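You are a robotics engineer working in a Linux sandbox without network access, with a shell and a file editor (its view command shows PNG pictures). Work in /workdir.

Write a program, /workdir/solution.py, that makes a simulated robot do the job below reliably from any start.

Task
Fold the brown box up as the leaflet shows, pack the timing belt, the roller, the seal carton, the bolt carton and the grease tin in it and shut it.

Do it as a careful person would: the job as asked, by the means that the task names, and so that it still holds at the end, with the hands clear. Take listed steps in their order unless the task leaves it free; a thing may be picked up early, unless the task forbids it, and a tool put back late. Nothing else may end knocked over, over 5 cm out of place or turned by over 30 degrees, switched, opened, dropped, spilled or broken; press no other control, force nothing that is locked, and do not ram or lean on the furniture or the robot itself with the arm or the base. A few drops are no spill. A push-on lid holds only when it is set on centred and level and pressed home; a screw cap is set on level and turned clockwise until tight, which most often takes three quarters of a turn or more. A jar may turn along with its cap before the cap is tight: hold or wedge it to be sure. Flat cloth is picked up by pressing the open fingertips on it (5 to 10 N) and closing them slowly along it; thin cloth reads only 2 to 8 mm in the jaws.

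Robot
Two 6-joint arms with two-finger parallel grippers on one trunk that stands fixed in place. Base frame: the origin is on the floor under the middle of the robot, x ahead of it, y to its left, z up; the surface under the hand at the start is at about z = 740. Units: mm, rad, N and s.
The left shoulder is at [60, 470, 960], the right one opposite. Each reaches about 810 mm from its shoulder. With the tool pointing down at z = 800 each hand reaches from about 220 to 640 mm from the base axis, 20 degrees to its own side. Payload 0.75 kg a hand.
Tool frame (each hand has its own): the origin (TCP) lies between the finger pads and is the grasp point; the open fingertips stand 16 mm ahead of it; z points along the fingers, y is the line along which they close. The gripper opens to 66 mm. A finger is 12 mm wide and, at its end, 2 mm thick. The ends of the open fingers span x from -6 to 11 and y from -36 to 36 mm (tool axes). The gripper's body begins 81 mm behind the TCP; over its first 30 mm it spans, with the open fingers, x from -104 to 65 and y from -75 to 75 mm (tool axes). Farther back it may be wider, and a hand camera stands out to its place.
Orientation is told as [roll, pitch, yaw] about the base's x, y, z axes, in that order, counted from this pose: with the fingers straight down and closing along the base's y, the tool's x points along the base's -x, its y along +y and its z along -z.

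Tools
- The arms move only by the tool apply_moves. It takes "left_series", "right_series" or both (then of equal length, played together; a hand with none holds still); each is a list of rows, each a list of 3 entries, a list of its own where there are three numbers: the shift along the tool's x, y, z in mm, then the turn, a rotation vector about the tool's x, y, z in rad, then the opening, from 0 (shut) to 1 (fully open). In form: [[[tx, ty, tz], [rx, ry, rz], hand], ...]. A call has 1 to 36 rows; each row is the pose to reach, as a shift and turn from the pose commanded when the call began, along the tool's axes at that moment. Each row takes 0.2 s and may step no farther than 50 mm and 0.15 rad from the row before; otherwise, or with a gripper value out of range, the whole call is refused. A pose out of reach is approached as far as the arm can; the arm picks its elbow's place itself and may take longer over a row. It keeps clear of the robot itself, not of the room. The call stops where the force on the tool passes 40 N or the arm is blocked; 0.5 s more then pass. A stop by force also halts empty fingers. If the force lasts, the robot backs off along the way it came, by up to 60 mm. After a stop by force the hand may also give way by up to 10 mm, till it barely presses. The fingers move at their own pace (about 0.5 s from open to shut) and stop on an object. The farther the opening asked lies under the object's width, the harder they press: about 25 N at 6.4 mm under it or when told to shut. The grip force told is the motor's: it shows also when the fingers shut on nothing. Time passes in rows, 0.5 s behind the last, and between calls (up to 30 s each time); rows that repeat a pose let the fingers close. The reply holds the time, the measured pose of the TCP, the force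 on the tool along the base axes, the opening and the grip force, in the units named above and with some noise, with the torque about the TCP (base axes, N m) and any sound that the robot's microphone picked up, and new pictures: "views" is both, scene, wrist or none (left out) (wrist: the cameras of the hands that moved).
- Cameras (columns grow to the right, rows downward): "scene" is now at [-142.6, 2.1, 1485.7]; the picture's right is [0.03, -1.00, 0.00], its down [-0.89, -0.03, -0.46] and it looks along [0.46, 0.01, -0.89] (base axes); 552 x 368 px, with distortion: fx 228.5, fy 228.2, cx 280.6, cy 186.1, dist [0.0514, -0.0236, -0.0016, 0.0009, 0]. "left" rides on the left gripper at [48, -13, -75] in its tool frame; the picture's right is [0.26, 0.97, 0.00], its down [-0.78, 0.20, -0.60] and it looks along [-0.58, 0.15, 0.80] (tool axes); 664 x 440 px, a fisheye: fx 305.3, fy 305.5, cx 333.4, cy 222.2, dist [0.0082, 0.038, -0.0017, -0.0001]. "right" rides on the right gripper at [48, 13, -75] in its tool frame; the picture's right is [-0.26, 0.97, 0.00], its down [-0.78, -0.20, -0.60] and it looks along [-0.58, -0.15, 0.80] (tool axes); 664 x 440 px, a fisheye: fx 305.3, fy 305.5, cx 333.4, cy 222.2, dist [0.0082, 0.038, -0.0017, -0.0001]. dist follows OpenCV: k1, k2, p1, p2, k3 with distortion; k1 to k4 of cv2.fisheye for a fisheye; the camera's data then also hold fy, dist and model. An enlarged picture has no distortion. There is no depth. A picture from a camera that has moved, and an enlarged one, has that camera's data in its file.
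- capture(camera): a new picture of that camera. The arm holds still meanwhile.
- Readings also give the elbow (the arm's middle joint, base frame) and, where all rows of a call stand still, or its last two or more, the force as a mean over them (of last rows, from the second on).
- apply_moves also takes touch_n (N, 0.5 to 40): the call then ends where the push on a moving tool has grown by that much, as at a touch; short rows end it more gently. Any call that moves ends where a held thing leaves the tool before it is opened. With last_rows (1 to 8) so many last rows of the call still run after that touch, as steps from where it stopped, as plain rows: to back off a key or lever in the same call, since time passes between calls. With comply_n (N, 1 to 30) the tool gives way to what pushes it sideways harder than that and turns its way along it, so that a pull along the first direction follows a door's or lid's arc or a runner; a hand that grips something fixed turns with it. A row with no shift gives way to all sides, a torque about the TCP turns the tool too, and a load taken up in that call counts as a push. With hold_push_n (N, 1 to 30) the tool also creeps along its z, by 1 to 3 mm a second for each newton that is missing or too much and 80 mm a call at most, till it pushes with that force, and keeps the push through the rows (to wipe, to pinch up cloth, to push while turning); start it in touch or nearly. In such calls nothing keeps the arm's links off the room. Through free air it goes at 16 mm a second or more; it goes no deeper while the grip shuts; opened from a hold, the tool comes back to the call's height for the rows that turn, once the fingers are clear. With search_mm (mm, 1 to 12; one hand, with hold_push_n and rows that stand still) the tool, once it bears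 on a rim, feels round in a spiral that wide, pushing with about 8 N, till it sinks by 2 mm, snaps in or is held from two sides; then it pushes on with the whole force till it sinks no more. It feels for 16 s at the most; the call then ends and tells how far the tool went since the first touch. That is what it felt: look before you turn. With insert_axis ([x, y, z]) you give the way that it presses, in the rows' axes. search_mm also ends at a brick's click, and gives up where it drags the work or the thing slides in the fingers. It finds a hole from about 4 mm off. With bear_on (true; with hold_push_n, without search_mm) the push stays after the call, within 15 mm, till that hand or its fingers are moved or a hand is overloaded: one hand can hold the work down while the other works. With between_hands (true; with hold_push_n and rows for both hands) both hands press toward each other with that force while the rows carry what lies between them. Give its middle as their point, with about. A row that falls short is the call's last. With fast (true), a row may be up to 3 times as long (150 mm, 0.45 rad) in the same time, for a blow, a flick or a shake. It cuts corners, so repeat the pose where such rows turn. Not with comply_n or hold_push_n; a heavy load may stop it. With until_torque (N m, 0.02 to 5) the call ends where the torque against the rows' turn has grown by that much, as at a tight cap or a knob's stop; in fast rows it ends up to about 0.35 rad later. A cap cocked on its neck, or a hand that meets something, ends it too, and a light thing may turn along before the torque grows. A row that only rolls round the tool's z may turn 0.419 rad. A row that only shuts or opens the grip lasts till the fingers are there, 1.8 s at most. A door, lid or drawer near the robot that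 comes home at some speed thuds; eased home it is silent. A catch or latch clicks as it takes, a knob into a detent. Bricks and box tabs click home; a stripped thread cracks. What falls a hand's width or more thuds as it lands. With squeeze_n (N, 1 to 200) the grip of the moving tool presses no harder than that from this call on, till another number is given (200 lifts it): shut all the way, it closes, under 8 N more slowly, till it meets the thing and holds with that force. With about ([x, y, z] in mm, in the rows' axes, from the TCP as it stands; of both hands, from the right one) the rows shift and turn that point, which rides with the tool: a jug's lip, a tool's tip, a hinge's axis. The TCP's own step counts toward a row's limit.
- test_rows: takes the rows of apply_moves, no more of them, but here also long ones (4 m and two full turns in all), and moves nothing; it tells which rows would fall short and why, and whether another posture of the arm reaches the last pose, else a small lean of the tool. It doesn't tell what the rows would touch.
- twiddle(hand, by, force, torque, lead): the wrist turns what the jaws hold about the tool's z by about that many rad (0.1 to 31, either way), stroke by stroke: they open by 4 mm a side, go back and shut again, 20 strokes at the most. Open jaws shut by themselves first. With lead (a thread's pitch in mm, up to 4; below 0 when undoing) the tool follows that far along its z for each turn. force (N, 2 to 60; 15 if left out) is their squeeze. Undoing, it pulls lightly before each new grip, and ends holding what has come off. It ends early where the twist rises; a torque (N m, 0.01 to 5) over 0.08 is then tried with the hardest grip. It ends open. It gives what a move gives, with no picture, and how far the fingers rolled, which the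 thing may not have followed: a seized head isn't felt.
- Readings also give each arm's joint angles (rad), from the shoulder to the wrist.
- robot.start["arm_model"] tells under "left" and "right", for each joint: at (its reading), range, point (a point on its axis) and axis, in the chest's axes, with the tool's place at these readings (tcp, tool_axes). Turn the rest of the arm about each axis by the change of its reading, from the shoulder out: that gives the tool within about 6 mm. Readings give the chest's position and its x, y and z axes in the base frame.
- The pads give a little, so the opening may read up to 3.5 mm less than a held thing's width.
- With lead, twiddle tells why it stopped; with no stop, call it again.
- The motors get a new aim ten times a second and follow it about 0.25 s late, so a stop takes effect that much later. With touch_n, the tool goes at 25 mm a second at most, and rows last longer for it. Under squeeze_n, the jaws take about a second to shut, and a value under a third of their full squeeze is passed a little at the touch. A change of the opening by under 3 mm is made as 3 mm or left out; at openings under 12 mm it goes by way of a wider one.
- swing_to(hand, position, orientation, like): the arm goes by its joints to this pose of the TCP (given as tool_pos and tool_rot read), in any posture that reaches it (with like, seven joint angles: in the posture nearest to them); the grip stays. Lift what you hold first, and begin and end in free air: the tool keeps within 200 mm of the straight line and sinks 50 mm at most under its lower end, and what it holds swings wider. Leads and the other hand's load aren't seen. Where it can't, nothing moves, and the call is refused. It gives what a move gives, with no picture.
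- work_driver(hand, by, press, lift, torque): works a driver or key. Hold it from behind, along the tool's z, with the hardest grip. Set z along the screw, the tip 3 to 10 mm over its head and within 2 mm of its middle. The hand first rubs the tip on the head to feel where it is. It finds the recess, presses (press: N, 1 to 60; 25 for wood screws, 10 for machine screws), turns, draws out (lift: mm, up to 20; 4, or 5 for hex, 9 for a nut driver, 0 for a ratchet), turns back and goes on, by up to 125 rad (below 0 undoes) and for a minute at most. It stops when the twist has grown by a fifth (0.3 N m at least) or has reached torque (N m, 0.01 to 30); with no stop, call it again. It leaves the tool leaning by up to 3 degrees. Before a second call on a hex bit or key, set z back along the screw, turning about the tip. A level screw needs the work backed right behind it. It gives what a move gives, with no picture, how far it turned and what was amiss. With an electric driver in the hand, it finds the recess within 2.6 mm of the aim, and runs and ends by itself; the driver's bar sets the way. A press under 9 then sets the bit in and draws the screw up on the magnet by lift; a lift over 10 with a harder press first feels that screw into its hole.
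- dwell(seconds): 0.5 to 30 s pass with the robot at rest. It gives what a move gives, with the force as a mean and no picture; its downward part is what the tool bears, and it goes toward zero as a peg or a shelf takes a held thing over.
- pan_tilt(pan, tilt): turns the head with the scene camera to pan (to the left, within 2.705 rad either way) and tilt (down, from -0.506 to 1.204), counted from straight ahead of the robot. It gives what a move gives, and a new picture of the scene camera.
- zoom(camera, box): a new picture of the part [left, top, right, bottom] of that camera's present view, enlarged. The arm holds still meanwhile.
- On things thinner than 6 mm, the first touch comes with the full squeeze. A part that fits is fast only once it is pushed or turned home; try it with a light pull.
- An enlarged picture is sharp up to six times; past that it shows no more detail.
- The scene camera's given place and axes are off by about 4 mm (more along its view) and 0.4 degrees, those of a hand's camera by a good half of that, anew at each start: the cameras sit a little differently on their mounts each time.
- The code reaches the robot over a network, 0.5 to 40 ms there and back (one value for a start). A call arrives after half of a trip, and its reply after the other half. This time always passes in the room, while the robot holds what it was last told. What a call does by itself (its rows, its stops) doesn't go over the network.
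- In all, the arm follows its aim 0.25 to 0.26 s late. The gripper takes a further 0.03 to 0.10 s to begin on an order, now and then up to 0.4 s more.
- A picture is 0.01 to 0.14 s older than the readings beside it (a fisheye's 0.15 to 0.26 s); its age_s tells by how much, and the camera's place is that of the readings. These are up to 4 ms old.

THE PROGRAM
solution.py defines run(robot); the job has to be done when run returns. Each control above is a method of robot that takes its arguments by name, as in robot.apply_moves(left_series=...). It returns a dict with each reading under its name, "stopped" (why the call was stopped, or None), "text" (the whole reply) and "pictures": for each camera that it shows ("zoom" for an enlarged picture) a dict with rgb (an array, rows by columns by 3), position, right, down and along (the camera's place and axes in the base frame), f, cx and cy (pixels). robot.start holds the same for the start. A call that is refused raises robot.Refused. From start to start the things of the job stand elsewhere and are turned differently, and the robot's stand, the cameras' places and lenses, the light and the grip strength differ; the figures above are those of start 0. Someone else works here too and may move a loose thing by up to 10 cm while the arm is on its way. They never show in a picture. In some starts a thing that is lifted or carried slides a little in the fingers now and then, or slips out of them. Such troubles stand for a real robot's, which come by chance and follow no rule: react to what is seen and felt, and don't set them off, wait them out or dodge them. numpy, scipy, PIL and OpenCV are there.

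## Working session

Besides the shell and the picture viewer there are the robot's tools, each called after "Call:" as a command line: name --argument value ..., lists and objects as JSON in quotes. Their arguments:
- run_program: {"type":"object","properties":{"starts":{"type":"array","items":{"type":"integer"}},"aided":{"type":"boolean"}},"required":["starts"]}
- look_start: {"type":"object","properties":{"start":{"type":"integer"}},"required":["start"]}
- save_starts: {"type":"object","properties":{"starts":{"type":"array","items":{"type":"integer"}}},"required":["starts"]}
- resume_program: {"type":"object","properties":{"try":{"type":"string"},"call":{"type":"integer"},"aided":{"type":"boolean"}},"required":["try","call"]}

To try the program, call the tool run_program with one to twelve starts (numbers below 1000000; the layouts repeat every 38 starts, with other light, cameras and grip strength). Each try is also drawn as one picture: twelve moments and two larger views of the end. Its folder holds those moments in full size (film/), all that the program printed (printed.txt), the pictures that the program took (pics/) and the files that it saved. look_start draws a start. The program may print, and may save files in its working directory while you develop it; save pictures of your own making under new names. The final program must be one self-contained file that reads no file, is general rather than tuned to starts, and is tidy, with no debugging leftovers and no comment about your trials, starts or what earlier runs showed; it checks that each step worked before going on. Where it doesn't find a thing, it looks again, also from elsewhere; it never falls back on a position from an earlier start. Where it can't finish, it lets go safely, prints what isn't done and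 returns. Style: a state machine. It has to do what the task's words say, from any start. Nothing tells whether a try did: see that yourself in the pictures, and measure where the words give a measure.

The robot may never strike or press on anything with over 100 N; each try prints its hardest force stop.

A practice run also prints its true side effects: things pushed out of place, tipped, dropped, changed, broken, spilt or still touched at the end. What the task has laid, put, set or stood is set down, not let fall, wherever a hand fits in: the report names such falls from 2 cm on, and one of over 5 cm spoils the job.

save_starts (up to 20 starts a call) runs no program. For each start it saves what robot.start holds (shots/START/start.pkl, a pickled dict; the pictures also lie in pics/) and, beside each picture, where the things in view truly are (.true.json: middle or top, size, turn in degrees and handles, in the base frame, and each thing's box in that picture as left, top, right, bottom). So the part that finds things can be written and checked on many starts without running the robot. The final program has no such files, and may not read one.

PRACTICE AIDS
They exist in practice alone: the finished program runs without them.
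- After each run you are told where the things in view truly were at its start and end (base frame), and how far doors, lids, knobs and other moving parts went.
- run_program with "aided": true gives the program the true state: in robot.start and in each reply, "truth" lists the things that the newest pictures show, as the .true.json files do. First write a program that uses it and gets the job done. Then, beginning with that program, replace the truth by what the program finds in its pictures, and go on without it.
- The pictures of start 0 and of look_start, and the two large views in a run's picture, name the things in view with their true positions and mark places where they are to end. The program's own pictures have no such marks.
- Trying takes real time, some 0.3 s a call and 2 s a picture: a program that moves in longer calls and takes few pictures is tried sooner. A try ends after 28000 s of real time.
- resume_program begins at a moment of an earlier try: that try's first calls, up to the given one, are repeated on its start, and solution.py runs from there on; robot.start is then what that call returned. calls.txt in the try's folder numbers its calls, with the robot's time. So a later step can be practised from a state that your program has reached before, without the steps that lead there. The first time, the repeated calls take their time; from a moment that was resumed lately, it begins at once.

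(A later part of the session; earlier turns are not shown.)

```bash
cd /workdir && sed -n 680,1170p solution.py
```

```text
    'bolt carton': Mark(is_yellow, prism('oblong', 62, 36, 0, 24)),
    'grease tin': Mark(is_green, prism('round', 44, 44, 16, 24)),
}
TIPPED_MARKS = {**MARKS, 'timing belt': Mark(is_paper, prism('oblong', 56, 1, 0, 26) + 21 * EY)}


class View:
    """A picture with its camera, in colours relative to the table's. `arm` is the one that carries the camera."""

    def __init__(self, picture, errors, arms, arm=None):
        self.arm, self.name, self.nearest = arm, arm.name if arm else 'scene', 0
        self.focal = np.array([picture['f'], picture.get('fy', picture['f'])])
        self.centre, self.lens = np.array([picture['cx'], picture['cy']]), picture.get('dist', np.zeros(5))
        u, _, v = np.linalg.svd(np.column_stack([picture['right'], picture['down'], picture['along']]))
        self.given = np.array(picture['position'], float), u @ v
        if arm:
            self.joints = arm.joints() - arm.offsets
            place, axes = arm.forward(self.joints)[:2]
            self.given = (self.given[0] - place) @ axes, axes.T @ self.given[1]
        self.correct(errors)
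        self.free = self.unhidden(picture['rgb'].shape[:2], [other for other in arms if other is not arm])
        self.colours = cv2.GaussianBlur(picture['rgb'].astype(np.float32), (0, 0), 0.6)
        self.colours /= self.table_colour()

    def correct(self, errors):
        """Place the camera. The errors are its shift and turn, and for a hand's camera the joints' zero errors."""
        self.place, self.axes = self.given[0] + errors[:3], rotation(errors[3:6]) @ self.given[1]
        if self.arm:
            place, axes = self.arm.forward(self.joints + errors[6:])[:2]
            self.place, self.axes = place + axes @ self.place, axes @ self.axes

    def pixels(self, points):
        seen, k = (points - self.place) @ self.axes, self.lens
        if self.arm:
            radius = np.hypot(seen[..., :1], seen[..., 1:2]) + 1e-9
            angle = np.arctan2(radius, seen[..., 2:])
            flat = seen[..., :2] / radius * angle * np.polyval([*k[::-1], 1], angle ** 2)
        else:
            flat = seen[..., :2] / np.maximum(seen[..., 2:], 1)
            flat = flat * np.polyval([k[4], k[1], k[0], 1], np.minimum((flat ** 2).sum(-1, keepdims=True), 3))
        return flat * self.focal + self.centre

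    def flatten(self, points):
        """Where the rays through these points meet the table."""
        rays = points - self.place
        return self.place[:2] + rays[..., :2] * (TABLE - self.place[2]) / np.minimum(rays[..., 2:], -10)

    def unhidden(self, shape, arms):
        free = np.ones(shape, np.float32)
        if self.arm:
            free[:] = 0
            cv2.circle(free, tuple(self.centre.astype(int).tolist()), int(1.05 * self.focal[0]), 1, -1)
            for finger in OWN_FINGERS:
                cv2.fillPoly(free, [np.int32(finger * self.focal * (self.arm.sign, 1) + self.centre)], 0)
        ring = heading(np.arange(0, 360, 36)).T
        for *centre, radius in np.vstack([arm.spheres() for arm in arms]):
            ray = unit(centre - self.place)
            if ray @ self.axes[:, 2] > 0.3:
                across = unit(np.cross(ray, self.axes[:, 0]))
                limb = centre + (radius + 5) * ring @ [across, np.cross(ray, across)]
                cv2.fillConvexPoly(free, np.int32(self.pixels(limb)), 0)
        return free

    def hide(self, corners):
        pixels = self.pixels(corners)
        if np.abs(pixels).max() < 2000:
            cv2.fillConvexPoly(self.free, cv2.convexHull(np.int32(pixels)), 0)

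    def sample(self, pixels):
        """The colours at these pixels, and whether nothing of the robot covers them."""
        colours, free = (cv2.remap(layer, pixels.astype(np.float32), None, cv2.INTER_LINEAR)
                         for layer in (self.colours, self.free))
        return colours, free > 0.99

    def shows(self, ground):
        """Whether points on the table are in front of the robot's platform and not seen too flatly."""
        edge = self.flatten(np.array([PLATFORM_EDGE + 8, 0, PLATFORM_TOP]))[0]
        reach = np.linalg.norm(ground[..., :2] - self.place[:2], axis=-1)
        return (ground[..., 0] > max(edge, self.nearest)) & (reach < 2.2 * (self.place[2] - TABLE))

    def table_colour(self):
        ground = grid((230, -480), (800, 560), 6)
        colours, free = self.sample(self.pixels(ground))
        colours = colours[free & self.shows(ground) & (colours.sum(-1) > 150)]
        if len(colours) < 50:
            raise Trouble(f'the {self.name} camera sees too little of the table')
        warm = tints(colours)[1]
        return np.percentile(colours[warm < np.percentile(warm, 10) + 0.07], 45, axis=0)

    # ---- the box's outline

    def rim(self, box):
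        """Points on the box's silhouette: their panels, their flat coordinates, their shadows, the way out."""
        rows, polygons = [], []
        for index, (panel, corners) in enumerate(zip(PANELS.values(), box.corners())):
            ring = hull(self.flatten(corners))
            polygons.append(self.flatten(corners[ring]))
            for a, b, out in zip(ring, np.roll(ring, -1), outward(polygons[-1])):
                length = np.linalg.norm(corners[b] - corners[a])
                share = np.arange(3, length - 2.5, 4)[:, None] / length
                rows.append(np.hstack([share * 0 + index, panel.corners[a] + share * (panel.corners[b] - panel.corners[a]),
                                       self.flatten(corners[a] + share * (corners[b] - corners[a])), share * 0 + out]))
        rows = np.vstack(rows)
        for polygon, step in product(polygons, (1, 5)):
            rows = rows[outside(polygon, rows[:, 4:6] + step * rows[:, 6:]) > 0]
        rows = rows[self.shows(rows[:, 4:6])]
        return rows[:, 0].astype(int), rows[:, 1:4], rows[:, 4:6], rows[:, 6:]

    def edges(self, box, reach):
        """Where the card ends in the picture, within `reach` pixels of where it is expected to."""
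        panels, flat, shadows, out = self.rim(box)
        if not len(panels):
            return Edges(panels, flat, shadows, shadows)
        here, along, beyond = (self.pixels(np.c_[shadows + step, np.full(len(out), TABLE)])
                               for step in (0, out[:, ::-1] * (1, -1), out))
        normals = (along - here)[:, ::-1] * (1, -1) / np.linalg.norm(along - here, axis=1)[:, None]
        normals *= np.sign((normals * (beyond - here)).sum(1))[:, None]
        steps, each = np.arange(-reach - 3, reach + 3.1, 0.5), np.arange(len(here))
        colours, free = self.sample(here[:, None] + normals[:, None] * steps[:, None])
        fall = -gaussian_filter1d(colours[..., 0] - colours[..., 2], 1.5, axis=1, order=1)
        peak = 6 + np.argmax((fall * np.roll(free, 6, 1) * np.roll(free, -6, 1))[:, 6:-6], axis=1)
        before, top, after = (fall[each, peak + k] for k in (-1, 0, 1))
        shift = (before - after) / (2 * (before - 2 * top + after) - 1e-9)
        light, warm, _ = tints(colours[each, peak + 6])
        good = (free[each, peak - 6] & free[each, peak + 6] & is_card(*tints(colours[each, peak - 6]))
                & (warm < 0.2) & (light > 0.45) & (abs(shift) < 1))
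        found = here + normals * (steps[peak] + shift / 2)[:, None]
        return Edges(panels[good], flat[good], normals[good], found[good])


def misfit(box, views, edges):
    """How many pixels the model's edges lie from the ones that were found."""
    axes, shifts = (np.array(part) for part in zip(*box.frames().values()))
    return np.concatenate([
        ((view.pixels(np.einsum('nij,nj->ni', axes[e.panels], e.flat) + shifts[e.panels]) - e.pixels) * e.normals).sum(1)
        for view, e in zip(views, edges)])


class Patch:
    """A piece of the table as one view shows it: +1 where a colour is, -1 where it is not, 0 where hidden."""

    def __init__(self, view, low, high, step, test):
        self.view, self.step, self.ground = view, step, grid(low, high, step)
        colours, free = view.sample(view.pixels(self.ground))
        tint = tints(colours)
        self.marked = test(*tint)
        self.known = free & view.shows(self.ground) & (self.marked | (tint[0] > 0.4))
        self.marked &= self.known
        self.votes = self.vote()

    def vote(self):
        return cv2.GaussianBlur(np.float32(2 * self.marked - 1) * self.known, (0, 0), 1.2) * self.step ** 2

    def cover(self, bodies):
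        cover = np.zeros(self.known.shape, np.uint8)
        for corners in bodies:
            cells = (self.view.flatten(corners) - self.ground[0, 0, :2])[:, ::-1] / self.step
            cv2.fillConvexPoly(cover, cv2.convexHull(np.int32(cells * 16)), 1, shift=4)
        return cover

    def score(self, bodies):
        return self.votes[self.cover(bodies) > 0].sum()

    def agreement(self, bodies):
        """The share of the bodies' outline and of the colour near it that is common to both, and the share in view."""
        cover = self.cover(bodies)
        near = cv2.dilate(cover, np.ones((1 + 2 * round(12 / self.step),) * 2, np.uint8)) > 0
        seen = (cover > 0) & self.known
        return (seen & self.marked).sum() / max(1, (seen | near & self.marked).sum()), seen.sum() / max(1, cover.sum())

    def blobs(self, smallest):
        """Masks of the coloured regions of at least this area, with their print and holes filled."""
        closed = cv2.morphologyEx(np.uint8(self.marked), cv2.MORPH_CLOSE, np.ones((1 + 2 * round(3 / self.step),) * 2))
        for contour in cv2.findContours(closed, cv2.RETR_EXTERNAL, cv2.CHAIN_APPROX_SIMPLE)[0]:
            if cv2.contourArea(cv2.convexHull(contour)) * self.step ** 2 > smallest:
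                yield cv2.fillConvexPoly(np.zeros_like(closed), cv2.convexHull(contour), 1) > 0


def box_patch(view, box, margin, step):
    shadows = view.flatten(np.vstack(box.corners()))
    return Patch(view, np.maximum(shadows.min(0) - margin, (150, -700)), np.minimum(shadows.max(0) + margin, 900),
                 step, is_card)


def search_box(view, box):
    """The place where the box, bent as it is, best fits the card in a wide view."""
    patch, best = box_patch(view, box, 320, 4), []
    for turn in np.radians(np.arange(-48, 49, 4)):
        turned = box.changed((0, 0, turn - box.place[2]))
        cover = patch.cover(turned.corners())
        shape = 1.5 * np.float32(cover) - 0.5 * cv2.dilate(cover, np.ones((9, 9)))
        anchor = np.int32((box.place[:2] - patch.ground[0, 0, :2]) / 4)
        scores = cv2.filter2D(patch.votes, -1, shape, anchor=tuple(anchor[::-1].tolist()), borderType=cv2.BORDER_CONSTANT)
        cell = np.unravel_index(scores.argmax(), scores.shape)
        best.append((scores.max(), turned.changed(np.r_[(cell - anchor) * 4, 0])))
    return max(best, key=lambda entry: entry[0])[1]


def fit_box(views, box, loose=(), bent=()):
    """The box as the views show it, and how well. The `bent` creases may be a little off, the `loose` ones far."""
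    patches, expected = [box_patch(view, box, 70, 2) for view in views], box.angles

    def score(trial):
        corners = trial.corners()
        return (sum(patch.score(corners) for patch in patches)
                - 0.05 * sum((trial.angles[name] - expected[name]) ** 2 for name in loose))

    for chain, steps in (FRONT, (10, 18, 15)), (BACK, (10, 10)):
        if set(chain) <= set(loose):
            shapes = product(*(range(0, 91, step) for step in steps))
            box = max((box.changed(angles=zip(chain, shape)) for shape in shapes), key=score)
    for _ in range(2):
        for name in loose:
            angles = np.arange(-48 if 'ear' in name else 0, 113, 4)
            box = max((box.changed(angles={name: angle}) for angle in angles), key=score)
        box = box.changed(climb(lambda by: score(box.changed(by)), ZERO, (4, 4, 0.02)))
    names = [name for name in PANELS if name in loose or name in bent]
    spread = np.r_[5, 5, 0.02, [8 if name in loose else 1.5 for name in names]]

    def varied(x):
        return box.changed(x[:3], {name: box.angles[name] + by for name, by in zip(names, x[3:])})

    change = np.zeros(len(spread))
    for reach in (8, 5, 3):
        edges = [view.edges(varied(change), reach) for view in views]
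        change = estimate(lambda x: misfit(varied(x), views, edges), spread, reach / 4, change)
    box = varied(change)
    return box, patches[0].agreement(box.corners())[0]


def fit_cameras(views, box):
    """The errors of all cameras and joints that make these views of the flat blank agree, and the blank's place."""
    hand = [3] * 3 + [0.004] * 3 + [0.01, 0.01, 0.01, 0.03, 0.03, 0.1]
    spread = np.r_[15, 15, 0.02, [4] * 3, [0.007] * 3, hand, hand]

    def apply(x):
        errors = {'scene': x[3:9], 'left': x[9:21], 'right': x[21:]}
        for view in views:
            view.correct(errors[view.name])
        return box.changed(x[:3]), errors

    change = np.zeros(len(spread))
    for reach in (40, 28, 18, 11, 7, 4, 3):
        edges = [view.edges(apply(change)[0], reach if view.arm else min(reach, 8)) for view in views]
        change = estimate(lambda x: misfit(apply(x)[0], views, edges), spread, reach / 3, change)
    box, errors = apply(change)
    for name in errors:
        good = sum((abs(misfit(box, [view], [e])) < 1.5).sum() for view, e in zip(views, edges) if view.name == name)
        if good < (100 if name == 'scene' else 400):
            raise Trouble(f'the {name} camera\'s pictures of the blank do not fit together')
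    return box, errors


def item_patch(view, low, high, step, mark, walls):
    """Where an item's colour is, or may be behind `walls`; a band's colour counts only between two parts of that."""
    patch = Patch(view, low, high, step, mark.test)

    def bridged(reach):
        far_off = cv2.distanceTransform(np.uint8(~patch.marked), cv2.DIST_L2, 5) > reach / step
        return cv2.distanceTransform(np.uint8(~far_off), cv2.DIST_L2, 5) > reach / step

    if mark.label:
        patch.marked |= bridged(3) | bridged(55) & Patch(view, low, high, step, mark.label).marked
    patch.known &= patch.marked | (patch.cover(walls) == 0)
    return patch


def fit_item(patch, name, stance, mark, middle):
    """The item, standing this way, that best fits the colour round `middle`; the shares in common and in view."""
    view, turning = patch.view, stance != UPRIGHT or KINDS[name].shape != 'round'
    facing = np.arctan2(*(view.place[:2] - middle)[::-1]) * turning

    def placed(x):
        return Item(name, (x[0], x[1], TABLE), x[2], stance)

    def coloured(x):
        return placed(x).at(mark.corners)

    def score(x):
        return patch.score([coloured(x)])

    starts = [np.r_[2 * middle - view.flatten(coloured((*middle, turn))).mean(0), turn]
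              for turn in facing + np.radians(np.arange(0, 180 if turning else 1, 6))]
    x = climb(score, max(starts, key=score), (2, 2, 0.04 * turning))
    return placed(x), *patch.agreement([coloured(x)])


def sightings(view, name, low, high, screen, stance, walls, least):
    """Places in a part of the table where an item may be standing this way, each with how well it fits.

    Pictures on the `screen` don't count. The `walls` may hide the item, but the `least` share of it must show.
    """
    if stance == ON_END and KINDS[name].shape != 'oblong':
        return
    mark, shadow = (MARKS if stance == UPRIGHT else TIPPED_MARKS)[name], view.flatten(screen)
    wide = item_patch(view, np.subtract(low, 60), np.add(high, 60), 2, mark, ())
    area, reach = np.sort(np.ptp(mark.corners, axis=0))[1:].prod(), 0.9 * KINDS[name].size[0] + 15
    for blob in wide.blobs(0.25 * area):
        middle = wide.ground[blob].mean(0)[:2]
        if blob.sum() * 4 > 4 * area or outside(shadow[hull(shadow)], middle) < 0:
            continue
        patch = item_patch(view, middle - reach, middle + reach, 1, mark, walls)
        shape = max(patch.blobs(0), key=np.sum, default=None)
        if shape is None or (shape & patch.marked).sum() < 0.55 * (shape & patch.known).sum():
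            continue
        patch.marked, patch.known = shape, patch.known | shape
        patch.votes = patch.vote()
        item, common, in_view = fit_item(patch, name, stance, mark, middle)
        top = grid(item.foot - 15, item.foot + 15, 2) + item.size[2] * UP
        labelled = not mark.label or mark.label(*tints(view.sample(view.pixels(top))[0])).mean() > 0.3
        if common > 0.72 and in_view > least and labelled and np.all((item.foot[:2] > low) & (item.foot[:2] < high)):
            yield common, item


def find_leaflet(view):
    """The leaflet's foot line: its x and the y of its middle."""
    patch = Patch(view, (400, -450), (800, 450), 2, is_paper)
    patch.marked = cv2.morphologyEx(np.uint8(patch.marked), cv2.MORPH_OPEN, np.ones((3, 3))) > 0
    blob = max(patch.blobs(20000), key=np.sum, default=None)
    if blob is None:
        raise Trouble('the leaflet is not in view')
    points = patch.ground[blob]
    foot = np.percentile(points[:, 0], 1) - 2
    ends = points[abs(points[:, 0] - foot - 20) < 4, 1]
    return np.array([foot, (ends.min() + ends.max()) / 2])


# ------------------------------------------------------------------------------------------- the bench

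WORK_LOW, WORK_HIGH = np.array([215, -640]), np.array([840, 640])
TABLE_TOP = block((0, -1500, 600), (1500, 1500, TABLE))


class Bench:
    """What is known about the table and the things on it, and the ways of looking at them."""

    def __init__(self, body):
        self.body = body
        self.errors = {'scene': np.zeros(6), 'left': np.zeros(12), 'right': np.zeros(12)}
        self.overview = self.box = self.leaflet = self.floor_plan = None
        self.edge, self.clutter = PLATFORM_EDGE, WORK_HIGH[1]     # the table's front edge; where its bare part ends in y
        self.furniture = [*OWN_BODY, block((520, -1500, 600), (1500, 1500, 1100))]
        self.items, self.bent, self.doubted, self.agreement = {}, set(), ZERO, 0

    def solids(self, box=False):
        """The furniture and the items, and on request the table and the box."""
        solids = self.furniture + [item.solid() for item in self.items.values()]
        return Solids(solids + ([TABLE_TOP, *self.box.solids()] if box else []))

    # ---- pictures

    def zoom(self, points):
        """An enlarged view of these points from the head."""
        pixels, size = self.overview.pixels(np.array(points, float)), self.overview.free.shape[::-1]
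        frame = np.r_[np.maximum(pixels.min(0) - 4, 0), np.minimum(pixels.max(0) + 4, size)]
        picture = self.body.robot.zoom(camera='scene', box=frame.astype(int).tolist())['pictures']['zoom']
        return View(picture, self.errors['scene'], self.body.arms)

    def zoom_table(self, low, high):
        return self.zoom(list(product((low[0], high[0]), (low[1], high[1]), (TABLE, TABLE + 30))))

    def zoom_box(self):
        corners = np.vstack(self.box.corners())
        return self.zoom([*corners, *(self.box.at(x, y, 0) for x in (-200, 200) for y in (-260, 430))])

    def wrist(self, arm):
        arm.wait(0.4, views='wrist')
        return View(self.body.last['pictures'][arm.name], self.errors[arm.name], self.body.arms, arm)

    # ---- the room

    def survey(self):
        """Find the leaflet, the blank, the items and the free parts of the table."""
        picture = self.body.robot.pan_tilt(pan=0.0, tilt=0.95)['pictures']['scene']
        self.overview = View(picture, self.errors['scene'], self.body.arms)
        view = self.zoom_table((180, -450), (760, 450))
        self.box, agreement = fit_box([view], search_box(view, Box(400, -80, 0)))
        if agreement < 0.9:
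            raise Trouble('the blank is not in view')
        self.leaflet = find_leaflet(view)
        self.find_items()
        self.map_table()

    def map_table(self):
        """Find the table's front edge, its bare parts and the furniture round it."""
        plan = Patch(self.overview, (200, -800), (900, 800), 4, is_table)
        things = plan.cover(self.box.corners() + [item.corners() for item in self.items.values()])
        plan.marked |= cv2.dilate(things, np.ones((7, 7))) > 0
        self.floor_plan, (foot, middle) = plan, self.leaflet
        x, y = plan.ground[:, 0, 0], plan.ground[0, :, 1]
        off_table = plan.marked[:, (y > -350) & (y < 450)].mean(1) < 0.85
        self.edge = x[off_table & (x > 236) & (x < 280)].max(initial=PLATFORM_EDGE) + 10
        bare = plan.marked[(x > max(foot - 330, 280)) & (x < foot + 120)].mean(0)
        right = y[(y < -400) & (bare < 0.5)].max(initial=-800)
        self.clutter = left = y[(y > middle + 350) & (bare < 0.85)].min(initial=800)
        self.furniture = [
            *OWN_BODY,
            block((0, -215, 0), (60, 215, 310), pitch(np.radians(26)), np.array([foot, middle, TABLE])),
            block((foot + 40, middle - 215, TABLE), (foot + 300, middle + 215, TABLE + 80)),
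            block((foot + 260, -1500, 0), (1500, 1500, 2000)),
            block((0, -1500, 0), (1500, min(right - 90, -620), 970)),
            block((250, left, 0), (1500, 1500, TABLE + 35)),
            block((foot - 120, left + 100, 0), (1500, 1500, TABLE + 320))]

    def spot(self, view, names=KINDS, low=WORK_LOW, high=(WORK_HIGH[0], np.inf), keen=False):
        """Note the items that a view shows; returns their names. A keen look also finds half-hidden and tipped ones."""
        sheet = np.r_[self.leaflet, TABLE] + [(x, y, z) for x, z in ((0, 0), (135, 280)) for y in (-205, 205)]
        walls = [corners for corners in self.box.corners() if corners[:, 2].max() > TABLE + 10]
        guesses, found = [(UPRIGHT, [], 0.6, 0)], []     # stance, what may hide it, least share in view, handicap
        view.nearest, high = self.edge - 10, (high[0], min(high[1], self.clutter))
        if keen:
            guesses += [(UPRIGHT, walls, 0.4, 0.08), (ON_SIDE, walls, 0.7, 0.15), (ON_END, walls, 0.7, 0.16)]
            for name in self.items.keys() - set(names):
                view.hide(self.items[name].corners())
        for name in names:
            seen = [(fit - handicap, item) for *guess, handicap in guesses
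                    for fit, item in sightings(view, name, low, high, sheet, *guess)]
            if seen:
                item = self.items[name] = max(seen, key=lambda entry: entry[0])[1]
                item.foot += self.in_box(item) * CARD * (view.place - item.foot) / (view.place[2] - TABLE)
                found.append(name)
        return found

    def find_items(self, names=KINDS, keen=False):
        """Look over the table from the head, part by part, until these items are found; returns the missing ones."""
        missing = list(names)
        parts = [(WORK_LOW, (WORK_HIGH[0], -150)), ((WORK_LOW[0], 100), WORK_HIGH), ((200, -300), (700, 300))]
        if len(missing) == 1 and missing[0] in self.items:
            foot = self.items[missing[0]].foot[:2]
            parts.insert(0, (foot - 150, foot + 150))
        for low, high in parts:
            if missing:
                found = self.spot(self.zoom_table(low, high), missing, keen=keen)
                missing = [name for name in missing if name not in found]
        return missing

    def on_table(self, item):
        """Whether there is table all round an item."""
        plan = self.floor_plan
        cells = np.int32((item.outline(18) - plan.ground[0, 0, :2]) / plan.step)
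        return bool(np.all((cells >= 0) & (cells < plan.marked.shape)) and plan.marked[tuple(cells.T)].all())

    def wall_gap(self, item):
        """How far an item keeps from the walls, inside the box."""
        flat = self.box.local(item.corners())[:, :2]
        return min((flat - (-100, -83.5)).min(), ((100, 90) - flat).min())

    def in_box(self, item):
        return self.wall_gap(item) > -6

    def contents(self):
        return [item for item in self.items.values() if self.in_box(item)]

    # ---- the box

    def emptied(self, view):
        """The view with what lies in the box blanked out."""
        for item in self.contents():
            view.hide(item.corners(3))
        return view

    def look(self, *loose, arm=None):
        """Measure the box's place and creases from the head, and from a hand too if one is given."""
        views = [self.emptied(self.zoom_box())] + ([self.emptied(self.wrist(arm))] if arm else [])
        box, agreement = fit_box(views, self.box, loose, self.bent)
        if agreement < 0.9:
            views[0] = self.emptied(self.zoom_table((180, -500), (760, 500)))
            box, agreement = max((box, agreement), fit_box(views, search_box(views[0], self.box), loose, self.bent),
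                                 fit_box(views, self.box, {*loose, *self.bent}), key=lambda fit: fit[1])
        if agreement < 0.8:
            raise Trouble('the box does not look as expected')
        self.move_box(box)
        self.agreement = agreement
        self.bent.update(loose)
        return views[0]

    def move_box(self, box):
        """Note where the box is now; what lies in it goes along."""
        for item in self.contents():
            item.foot, item.turn = box.at(*self.box.local(item.foot)), item.turn + box.place[2] - self.box.place[2]
        self.box = box

    def expect(self, **angles):
        self.box = self.box.changed(angles={name.replace('_', ' '): angle for name, angle in angles.items()})


# ------------------------------------------------------------------------------------------- using the hands

class Hands:
    """Moves that every step needs."""
```

```bash
cd /workdir && sed -n 1170,1560p solution.py
```

```text
    def __init__(self, body, bench):
        self.body, self.bench = body, bench
        self.left, self.right = body.arms

    def easiest(self, arm, options, ways, liking=lambda option: 0):
        """The option whose ways the arm takes with the most room to spare."""
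        solids = self.bench.solids()
        ease, option = max(((arm.ease(ways(option), solids) + liking(option), option) for option in options),
                           key=lambda entry: entry[0])
        if ease < -0.5:
            raise Trouble(f'the {arm.name} hand cannot get to its work')
        return option

    def approach(self, arm, way, finger=0, height=70):
        """Go to a pose from straight above."""
        above = Way(np.r_[way.tip[:2], max(way.tip[2], TABLE + height)], way.axes, way.opening)
        arm.travel(above, self.bench.solids(box=True), finger)
        if way.tip[2] < above.tip[2]:
            arm.move(way, finger=finger)

    def lift_off(self, arm, height=80, opening=None):
        """Stop pushing, then rise."""
        tip, opening = arm.tip(), arm.row.opening if opening is None else opening
        arm.move(Way(tip, arm.axes, opening), Way(np.r_[tip[:2], max(tip[2], TABLE + height)], arm.axes, opening),
                 squeeze_n=200)

    def park(self, *arms):
        for arm in arms or self.body.arms:
            rest = Way(np.array([280, -arm.sign * 500, 1020]), FINGERS_DOWN, OPEN)
            if np.linalg.norm(arm.tip() - rest.tip) > 30:
                arm.travel(rest, self.bench.solids(box=self.bench.box is not None))

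    def withdraw(self, arm):
        """Let go of whatever the hand touches and back it out of the work."""
        opening = min(OPEN, arm.width + 12) if arm.width > 1.5 else 0
        arm.load = arm.load[:0]
        tip, back = arm.tip(), -arm.axes[:, 2]
        arm.row = arm.row._replace(opening=opening)
        for way_out in back / max(back[2], 0.5), UP:
            clear = tip + way_out * max(20, TABLE + 90 - tip[2])
            ways = [Way(tip, arm.axes, opening, rows=3), Way(clear, arm.axes, opening)]
            if all(arm.solve(way) is not None for way in ways):
                return arm.move(*ways, squeeze_n=200)
        arm.wait(0.6, squeeze_n=200)

    def hold(self, arm, spot, closing, lean, opening, force):
        """Pin the blank to the table with both fingertips at this spot, the wrist leaning along Y."""
        box = self.bench.box
        way = Way(box.at(*spot, 4 + 5 * abs(np.sin(np.radians(lean)))), box.tool(closing, lean * EY), opening)
        self.approach(arm, way._replace(tip=way.tip + 10 * UP))
        arm.bear(way, force)
        if arm.tip()[2] > way.tip[2] + 8:
            raise Trouble(f'the {arm.name} hand came down on something')

    def peer(self, arm, y, *loose, height=90):
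        """Measure the box with this hand's camera above its middle line. Notices if the box has moved away."""
        box = self.bench.box

        def ways(option):
            side, lean = option
            return [Way(box.at(0, y, height), box.tool(side * EX, -side * lean * EY), OPEN)]

        def near(option):
            q = arm.solve(ways(option)[0])
            return 0 if q is None else -0.1 * np.abs(q - arm.row.joints).max() + 0.002 * option[1]

        arm.travel(ways(self.easiest(arm, product((1, -1), (15, 0, -15)), ways, liking=near))[0],
                   self.bench.solids(box=True))
        self.bench.look(*loose, arm=arm)
        if np.linalg.norm(self.bench.box.origin - box.origin) > 20:
            raise Trouble('the box has been moved')
        return self.bench.box.angles

    def drag(self, goal):
        """Slide the blank over the table with the fingertips of both hands, pulling harder until they are there."""
        box, holds = self.bench.box, {}
        poses = [box.changed(share * (goal.place - box.place)) for share in np.linspace(0, 1, 5)]
        for arm, y in (self.right, -25), (self.left, 235):
            def way(pose, option):
                x, closing, lean = option
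                return Way(pose.at(x, y, 4), pose.tool(closing * EY, -lean * EX), OPEN)

            option = self.easiest(arm, product((-40, 0, 40), (1, -1), (0, 15)), lambda o: [way(box, o), way(goal, o)],
                                  liking=lambda o: -0.002 * (abs(o[0]) + o[2]))
            holds[arm] = [way(pose, option) for pose in poses]
            self.approach(arm, holds[arm][0]._replace(tip=holds[arm][0].tip + 10 * UP))
        self.body.play({arm: arm.line([ways[0]._replace(push=-12 * UP)], step=5) for arm, ways in holds.items()})
        if any(arm.tip()[2] > TABLE + 14 for arm in holds):
            raise Trouble('a hand came down on something')
        tips = np.array([[way.tip for way in ways] for ways in holds.values()])
        tips[:, :, 2] = [[arm.tip()[2]] for arm in holds]
        shifts = tips[:, -1] - tips[:, 0]
        targets = shifts + [arm.tip() for arm in holds]

        def pulls(presses):
            return np.stack([sliding_pulls(pose, goal.place - box.place, hands, presses)
                             for pose, hands in zip(poses, tips.swapaxes(0, 1))], 1)

        def slip(presses):
            return (np.linalg.norm(pulls(presses), axis=2).mean(1) / presses).max() + 0.01 * presses.max()

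        presses = min((np.array([press, 25 - press]) for press in range(7, 19)), key=slip)
        # A hand that lags while it pushes away from its shoulder digs in, so it presses less and gets a head start.
        away = np.array([[unit((arm.tip() - arm.shoulder) * (1, 1, 0))] for arm in holds])
        thrust = np.maximum(0, (pulls(presses) * away).sum(2, keepdims=True))
        presses, head_start = presses - 0.2 * thrust.mean((1, 2)), 0.15 * away * thrust
        rows, first = 2 + int(np.linalg.norm(shifts, axis=1).max() / 40), 0
        for friction in np.arange(0.45, 1.05, 0.08):
            pushes = friction * pulls(presses) + head_start - presses[:, None, None] * UP
            self.body.play({arm: arm.line([Way(tip, way.axes, OPEN, push, rows)
                                           for tip, way, push in zip(tips[n], ways, pushes[n])][first:])
                            for n, (arm, ways) in enumerate(holds.items())})
            rows, first = 2, -1
            if ((targets - [arm.tip() for arm in holds]) * shifts).sum() < 1.5 * np.linalg.norm(shifts, axis=1).sum():
                break
        self.body.play({arm: arm.line([Way(arm.tip(), arm.axes, OPEN, -12 * UP, 2), Way(arm.tip(), arm.axes, OPEN, rows=3),
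                                       Way(arm.tip() + 70 * UP, arm.axes, OPEN)]) for arm in holds})
        self.bench.move_box(goal.changed(angles=box.angles))


def sliding_pulls(box, motion, hands, presses):
    """The pulls at two hands that keep the blank sliding this way, for a coefficient of friction of 1."""
    feet = np.array([box.at(x, y, 0) for y in (-HALF_Y, HALF_Y, 140, 310) for x in (-HALF_X, HALF_X)])
    forces = np.array([unit(np.r_[motion[:2], 0] + np.cross(motion[2] * UP, foot - box.origin)) * load
                       for foot, load in zip(feet, np.repeat(presses / 4, 4))])
    span = hands[1] - hands[0]
    couple = np.cross(np.cross(feet - hands.mean(0), forces).sum(0) * UP, span) / (span @ span)
    along = span * (forces.sum(0) @ span) / (span @ span)
    return (forces.sum(0) - along) / 2 + np.array([-couple, couple]) + np.outer(presses / presses.sum(), along)


# A flap that lies flat at first: a point on its crease, the way in from there, its length, the wrist's lean,
# the crease's stiffness in N m per rad, how far below the flap's edge the finger pushes, how far it is overfolded.
Flap = namedtuple('Flap', 'name hinge inward length lean stiffness depth overfold')


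class Folding(Hands):
    """Ways of bending the card."""

    def finger_for(self, arm, ways):
        """Which finger (1 or -1) goes on the inner side; the camera is best on the hand's low side."""
        return self.easiest(arm, (1, -1), ways, liking=lambda inner: -0.01 * np.sign(ways(inner)[0].axes[2, 0]))

    def pinch(self, arm, flap, angle, vigour, inset=10, farthest=45):
        """Press one finger down inside the crease, push the other against the flap's edge and roll the edge up."""
        box = self.bench.box
        anchor, press = box.at(*(flap.hinge + inset * flap.inward)) + 4 * UP, -10 * UP

        def edge(bend):
            c, s = heading(bend)
            return np.array([inset + flap.length * c + 1.5 * s, flap.length * s - 1.5 * c - 1.5])

        def way(inner, tilt, width, under=0):
            tilting = rotation(np.cross(UP, box.axes @ flap.inward) * np.radians(tilt))
            axes = tilting @ box.tool(inner * flap.inward, flap.lean)
            return Way(anchor - inner * axes[:, 1] * under / 2, axes, width - under, press)

        def middle(way, inner):
            return way._replace(tip=way.tip - inner * way.axes[:, 1] * way.opening / 2)

        inner = self.finger_for(arm, lambda side: [middle(way(side, tilt, 55), side) for tilt in (-2, 20, 45)])
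        wide, heights = min(OPEN, inset + flap.length + 8), []
        self.approach(arm, Way(anchor + 12 * UP, way(inner, -6, wide).axes, wide), inner, height=60)
        for finger, probe in (-inner, way(inner, -6, wide)._replace(tip=anchor + 3.5 * UP)), (inner, way(inner, 1, wide)):
            arm.move(probe, probe._replace(rows=2), finger=inner, step=5)
            heights.append(arm.tip(finger)[2])
        level = np.degrees((heights[0] - heights[1]) / wide) - 1
        up_finger = edge(angle) @ heading(90 + level)
        width = edge(angle) @ heading(level) - 0.087 * up_finger
        arm.move(way(inner, level, wide), way(inner, level, width + 1), finger=inner)
        press = (-13 if angle > 5 else -20) * UP + vigour * box.axes @ flap.inward
        arm.move(way(inner, level, width), way(inner, level, width - 3, 6), finger=inner, squeeze_n=vigour + 4)
        up_finger, stroke = up_finger if angle > 5 else -1, []
        for bend in np.arange(angle + 5, 150, 5):
            out, up = edge(bend)
            lifted = np.degrees(np.arctan2(up, out) - np.arcsin(up_finger / np.hypot(out, up)))
            if lifted <= farthest:
                tilt, reached = lifted, bend
                stroke.append(way(inner, tilt, edge(bend) @ heading(tilt) - 0.087 * up_finger - 3, 6))
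        arm.move(*stroke, finger=inner)
        press = -12 * UP
        arm.move(way(inner, tilt, OPEN), finger=inner, squeeze_n=200)
        back = way(inner, tilt / 2, OPEN)
        arm.move(back, back._replace(push=ZERO), Way(anchor + 50 * UP, back.axes, OPEN), finger=inner)
        return max(angle, spring_back(reached))

    def sweep(self, arm, flap, start, top):
        """Push a flap that already stands up a little round its crease with one finger, as far as `top`."""
        box = self.bench.box
        hinge, inward = box.at(*flap.hinge[:2], CARD / 2), box.axes @ flap.inward
        bent, bias = start / 0.68 + 15, np.zeros(3)

        def directions(angle):
            c, s = heading(angle)
            return UP * s - inward * c, UP * c + inward * s

        def way(inner, angle):
            along, normal = directions(angle)
            depth = max(np.interp(angle, (25, 70), (0, flap.depth)), min(start / 3, 6))
            tip = hinge + flap.length * along - 1.5 * normal - depth * directions(max(angle, 85))[0]
            force = 1000 * flap.stiffness * spring(angle, bent) / (flap.length - depth * (angle > 85))
            force += np.interp(angle, (133, 145, 160), (0, 5, 8)) * ('side' in flap.name)
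            return Way(tip + bias, box.tool(inner * flap.inward, flap.lean), OPEN,
                       force * normal - along * np.interp(angle, (30, 65), (8, 0)))

        inner = self.finger_for(arm, lambda side: [
            way(side, angle)._replace(tip=way(side, angle).tip + 33 * inward) for angle in (start, 90, top)])
        first = way(inner, start)
        outside_flap = Way(first.tip - 9 * inward, first.axes, OPEN, rows=2)
        self.approach(arm, Way(outside_flap.tip + 8 * UP, first.axes, OPEN), -inner)
        arm.move(outside_flap, first._replace(push=first.push / 2, rows=3), first._replace(rows=2), finger=-inner)
        angle = start
        for goal in (30, 60, 90, top - 30, top - 12, top - 4, top, top, top):
            if angle <= goal <= top:
                arm.move(*(way(inner, a) for a in np.linspace(angle, goal, int((goal - angle) / 6) + 2)[1:]), finger=-inner)
                angle = goal
                if angle >= 60 and np.linalg.norm(arm.force) < 18:
                    error, (along, normal) = way(inner, angle).tip - bias - arm.tip(-inner), directions(angle)
                    bias += 0.9 * normal * (error @ normal) + 0.3 * along * (error @ along) * (angle >= 90)
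        arm.wait(2)
        rest, bent = max(start, spring_back(top)), max(bent, top)
        for goal in np.linspace(top, rest, 3)[1:]:
            bias *= 0.3
            arm.move(*(way(inner, a) for a in np.linspace(angle, goal, 6)[1:]), finger=-inner)
            angle = goal
        clear = way(inner, rest).tip - 12 * inward
        arm.move(Way(clear, first.axes, OPEN), Way(clear + 50 * UP, first.axes, OPEN), finger=-inner)
        return rest

    def raise_flap(self, arm, flap, least, viewpoint, carried=()):
        """Bend a flap until it rests at `least` or more. `carried` are creases that may bend along with it."""
        top, slips = flap.overfold, 0
        for rounds_left in reversed(range(8)):
            angle = self.peer(arm, viewpoint, flap.name, *carried)[flap.name]
            if angle >= least:
                return
            if not rounds_left:
                break
            if angle < 4:
                lean, vigour = ((1, 10), (1.5, 13), (0, 13))[slips % 3]
                angle, slips = self.pinch(arm, flap._replace(lean=lean * flap.lean), 0, vigour), slips + 1
            elif angle < 24:
                angle = self.pinch(arm, flap, angle, 10)
            else:
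                angle, top = self.sweep(arm, flap, angle, top), min(top + 3, flap.overfold + 8)
            self.bench.expect(**{flap.name: angle}, **dict.fromkeys(carried, -36 * (angle > 80)))
        raise Trouble(f'the {flap.name} does not stay up')

    def turn_ear(self, arm, side, row, start, top):
        """Push an ear (at X = side, Y = row, each 1 or -1) in round its upright crease with one finger."""
        box, finger, bias, bent = self.bench.box, -side * row, np.zeros(3), start / 0.68 + 15
        root = box.at(side * 103, row * EAR_Y, 17)

        def directions(angle):
            c, s = heading(angle)
            return box.axes @ (-side * s, row * c, 0), box.axes @ (-side * c, -row * s, 0)

        def way(angle, lean):
            (along, normal), (c, s) = directions(angle), heading(angle)
            behind, below = 1.5 + 4.2 * abs(s) + 2 * max(0, -c), np.interp(angle, (40, 140), (0, 4))
            tip = root + 45 * along - behind * normal - below * UP
            return Way(tip + bias, box.tool(-row * EX, row * lean * EY), OPEN, normal * 130 * spring(angle, bent) / 45)

        def between_fingers(lean):
            return [way(a, lean)._replace(tip=way(a, lean).tip - side * 33 * box.axes[:, 0]) for a in (start, 60, top)]

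        lean = self.easiest(arm, (27, 35, 42, 48), between_fingers, liking=lambda lean: -0.015 * lean)
        beside = Way(way(start, lean).tip - 20 * directions(start)[1], way(start, lean).axes, OPEN)
        self.approach(arm, beside, finger)
        bias += beside.tip - arm.tip(finger)
        angle = start - 4
        arm.move(way(angle, lean), finger=finger)
        for goal in (0, 30, 70, 90, top - 38, top - 18, top - 6, top):
            if goal > angle:
                arm.move(*(way(a, lean) for a in np.linspace(angle, goal, int((goal - angle) / 9) + 2)[1:]), finger=finger)
                angle, (along, normal), error = goal, directions(goal), way(goal, lean).tip - bias - arm.tip(finger)
                if error @ normal > 24:
                    raise Trouble('an ear is stuck')
                # An ear that stays far behind has caught on the floor with its foot; rising, the finger frees it.
                bias += 6 * UP if error @ normal > 10 else 0.8 * error - 0.5 * along * (error @ along)
        arm.wait(2)
        rest, bent = spring_back(top), top
        for goal in (top - 25, rest - 13):
            bias *= 0.3
            arm.move(*(way(a, lean) for a in np.linspace(angle, goal, 5)[1:]), finger=finger)
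            angle = goal
        arm.move(Way(way(angle, lean).tip - 65 * beside.axes[:, 2], beside.axes, OPEN), finger=finger)
        return rest

    def roll_front(self, arm, x):
        """Lift the inner wall's edge and roll the front wall up and over the ears."""
        box, bias = self.bench.box, np.zeros(3)
        start = np.array([box.angles[name] for name in FRONT])

        def way(angles, lean, opening, depth, force, forward):
            turns = np.cumsum(np.maximum(angles, start))
            end = (-HALF_Y, 1.5) + (heading(turns).T * (-1, 1)).T @ (WALL, WALL_TOP, INNER_WALL)
            normal = heading(turns[2])[::-1]
            back = heading(max(turns[2], 113 - lean) if turns[2] < 100 else turns[2]) * (-1, 1)
            y, z = end - 1.5 * normal - depth * back - (np.interp(turns[2], (150, 200), (2, 0)), 0)
            return Way(box.at(x, y, max(z, 3)) + bias, box.tool(EY, -lean * EY), opening,
                       box.axes @ np.r_[0, force * normal + (forward, 0)])

        stages = [stage for stage in FRONT_ROLL if sum(stage[0]) > start.sum() - 15]
        first = way(start, *stages[0][1:3], 9, 0, 0)
        behind = np.r_[0, -heading(start.sum())[::-1]] if start.sum() > 60 else -EY
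        self.approach(arm, Way(first.tip + 12 * box.axes @ behind, first.axes, first.opening), 1, height=60)
        arm.move(first, finger=1, step=8)
        for *stage, trim in stages:
            arm.move(way(*stage), finger=1, step=8, turn=0.06)
            error = way(*stage).tip - arm.tip(1)
            bias += trim * (error - bias) if trim >= 0 else (2 - error[2]) * UP

    def shove_front(self, arm, x):
        """Stand a front wall that has sprung back upright again: one finger pushes it, the other bears on the inner wall."""
        box = self.bench.box
        behind = Way(box.at(x, -140, 26), box.tool(EY, -30 * EY), OPEN)
        self.approach(arm, behind, -1)
        upright = behind._replace(tip=box.at(x, -96, 38), push=4 * box.axes[:, 1])
        arm.move(upright, upright._replace(axes=box.tool(EY), opening=42), finger=-1, step=6, turn=0.06)

    def lock_front(self, arm, x, thumb):
        """Squeeze both walls together and stroke them down, while the other hand presses on their top."""
        box = self.bench.box

        def way(y, z, opening, pull=0, press=0, rows=None):
            return Way(box.at(x, y, z), box.tool(EY), opening, -box.axes @ (0, pull, press), rows)

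        arm.move(way(-85, 20, 28), way(-85, 8, 28))
        for pull in (0, 8, 16, 24):
            if arm.width > 11:
                arm.move(way(-84.5, 13 if pull else 8, 0, pull, rows=4))
                arm.wait(1)
        if not 7 < arm.width < 12:
            raise Trouble('the inner wall did not come down')
        arm.move(way(-88, 12, 0, rows=2), way(-88, 12, 16, rows=4), way(-88, 22, 16, rows=4))
        arm.move(way(-88, 22, 0, rows=1), way(-88, 22, 0, rows=5), squeeze_n=15)
        self.lift_off(thumb)
        top = thumb.descend(Way(box.at(-65, -87, 50), box.tool(EX, 43 * EY - 8 * EX), 0), (27, 17, 10))
        thumb.move(top._replace(push=-4 * UP, rows=3))
        for force, z in (16, 17), (23, 12), (29, 7):
            self.body.play({thumb: thumb.line([top._replace(push=-force * box.axes @ (0, 0.25, 1), rows=5)]),
                            arm: arm.line([way(-88, z, 0, press=12, rows=5)])})
        thumb.move(top._replace(rows=3), top._replace(tip=top.tip + box.axes @ (0, 30, 30)))
        arm.move(way(-88, 7, 0, press=5), way(-88, 7, 16, rows=4))
        self.lift_off(arm, opening=30)

    def seat_front(self):
        """Press the locked double wall right home with the shut fingertips of both hands."""
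        box, tops = self.bench.box, {}
        for arm, lean in (self.right, -30 * EY), (self.left, 43 * EY - 8 * EX):
            top = Way(box.at(55 * arm.sign, -87, 50), box.tool(-arm.sign * EX, lean), 0)
            self.approach(arm, top._replace(tip=top.tip + 30 * UP))
            tops[arm] = arm.descend(top, (27, 17, 10))
        pushes = dict.fromkeys(tops, 4.0)
        for _ in range(5):
            self.body.play({arm: arm.line([top._replace(push=-pushes[arm] * UP, rows=5)]) for arm, top in tops.items()})
            pushes = {arm: min(30, push + np.clip(31 - arm.force[2], 0, 8)) for arm, push in pushes.items()}
        self.body.play({arm: arm.line([top._replace(rows=4), top._replace(tip=top.tip + 40 * UP)])
                        for arm, top in tops.items()})

    def spread(self, arm, side):
        """Take hold of a side wall, press the box down on the table and draw the wall out to make room for its wing."""
        box = self.bench.box

        def ways(closing):
            return [Way(box.at(side * HALF_X, -35, 32), box.tool(closing * EX, -28 * EY), 22)]

        way = ways(self.easiest(arm, (1, -1), ways))[0]
        self.approach(arm, way._replace(tip=way.tip + 40 * UP))
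        way = arm.descend(way, (30, 20, 8))
        outward = Way(way.tip, rotation(0.1 * side * box.axes[:, 1]) @ way.axes, 0, box.axes @ (5 * side, 0, -12), 4)
        arm.move(way, way._replace(opening=0, rows=7), way._replace(opening=0, push=-12 * UP), outward, squeeze_n=15)
        if not 1 < arm.width < 5:
            raise Trouble('the side wall is not in the fingers')
        self.withdraw(arm)

    def lift_lid(self, arm):
        """Take the lid by its near wing and bend it up, so that a finger fits under it."""
        box = self.bench.box
        start = box.angles['back wall'] + box.angles['lid']

        def way(bend, opening=0):
            return Way(box.at(-WING_X, *lid_point(0.56 * bend, 0.44 * bend, 125, 20.5)), box.tool(-EX, -0.25 * bend * EY),
                       opening, UP * (bend > start))

        self.approach(arm, way(start, 26))
        arm.move(way(start)._replace(rows=7), squeeze_n=12)
        arm.move(*map(way, np.linspace(start, 82, 12)[1:]))
        arm.wait(1)
```

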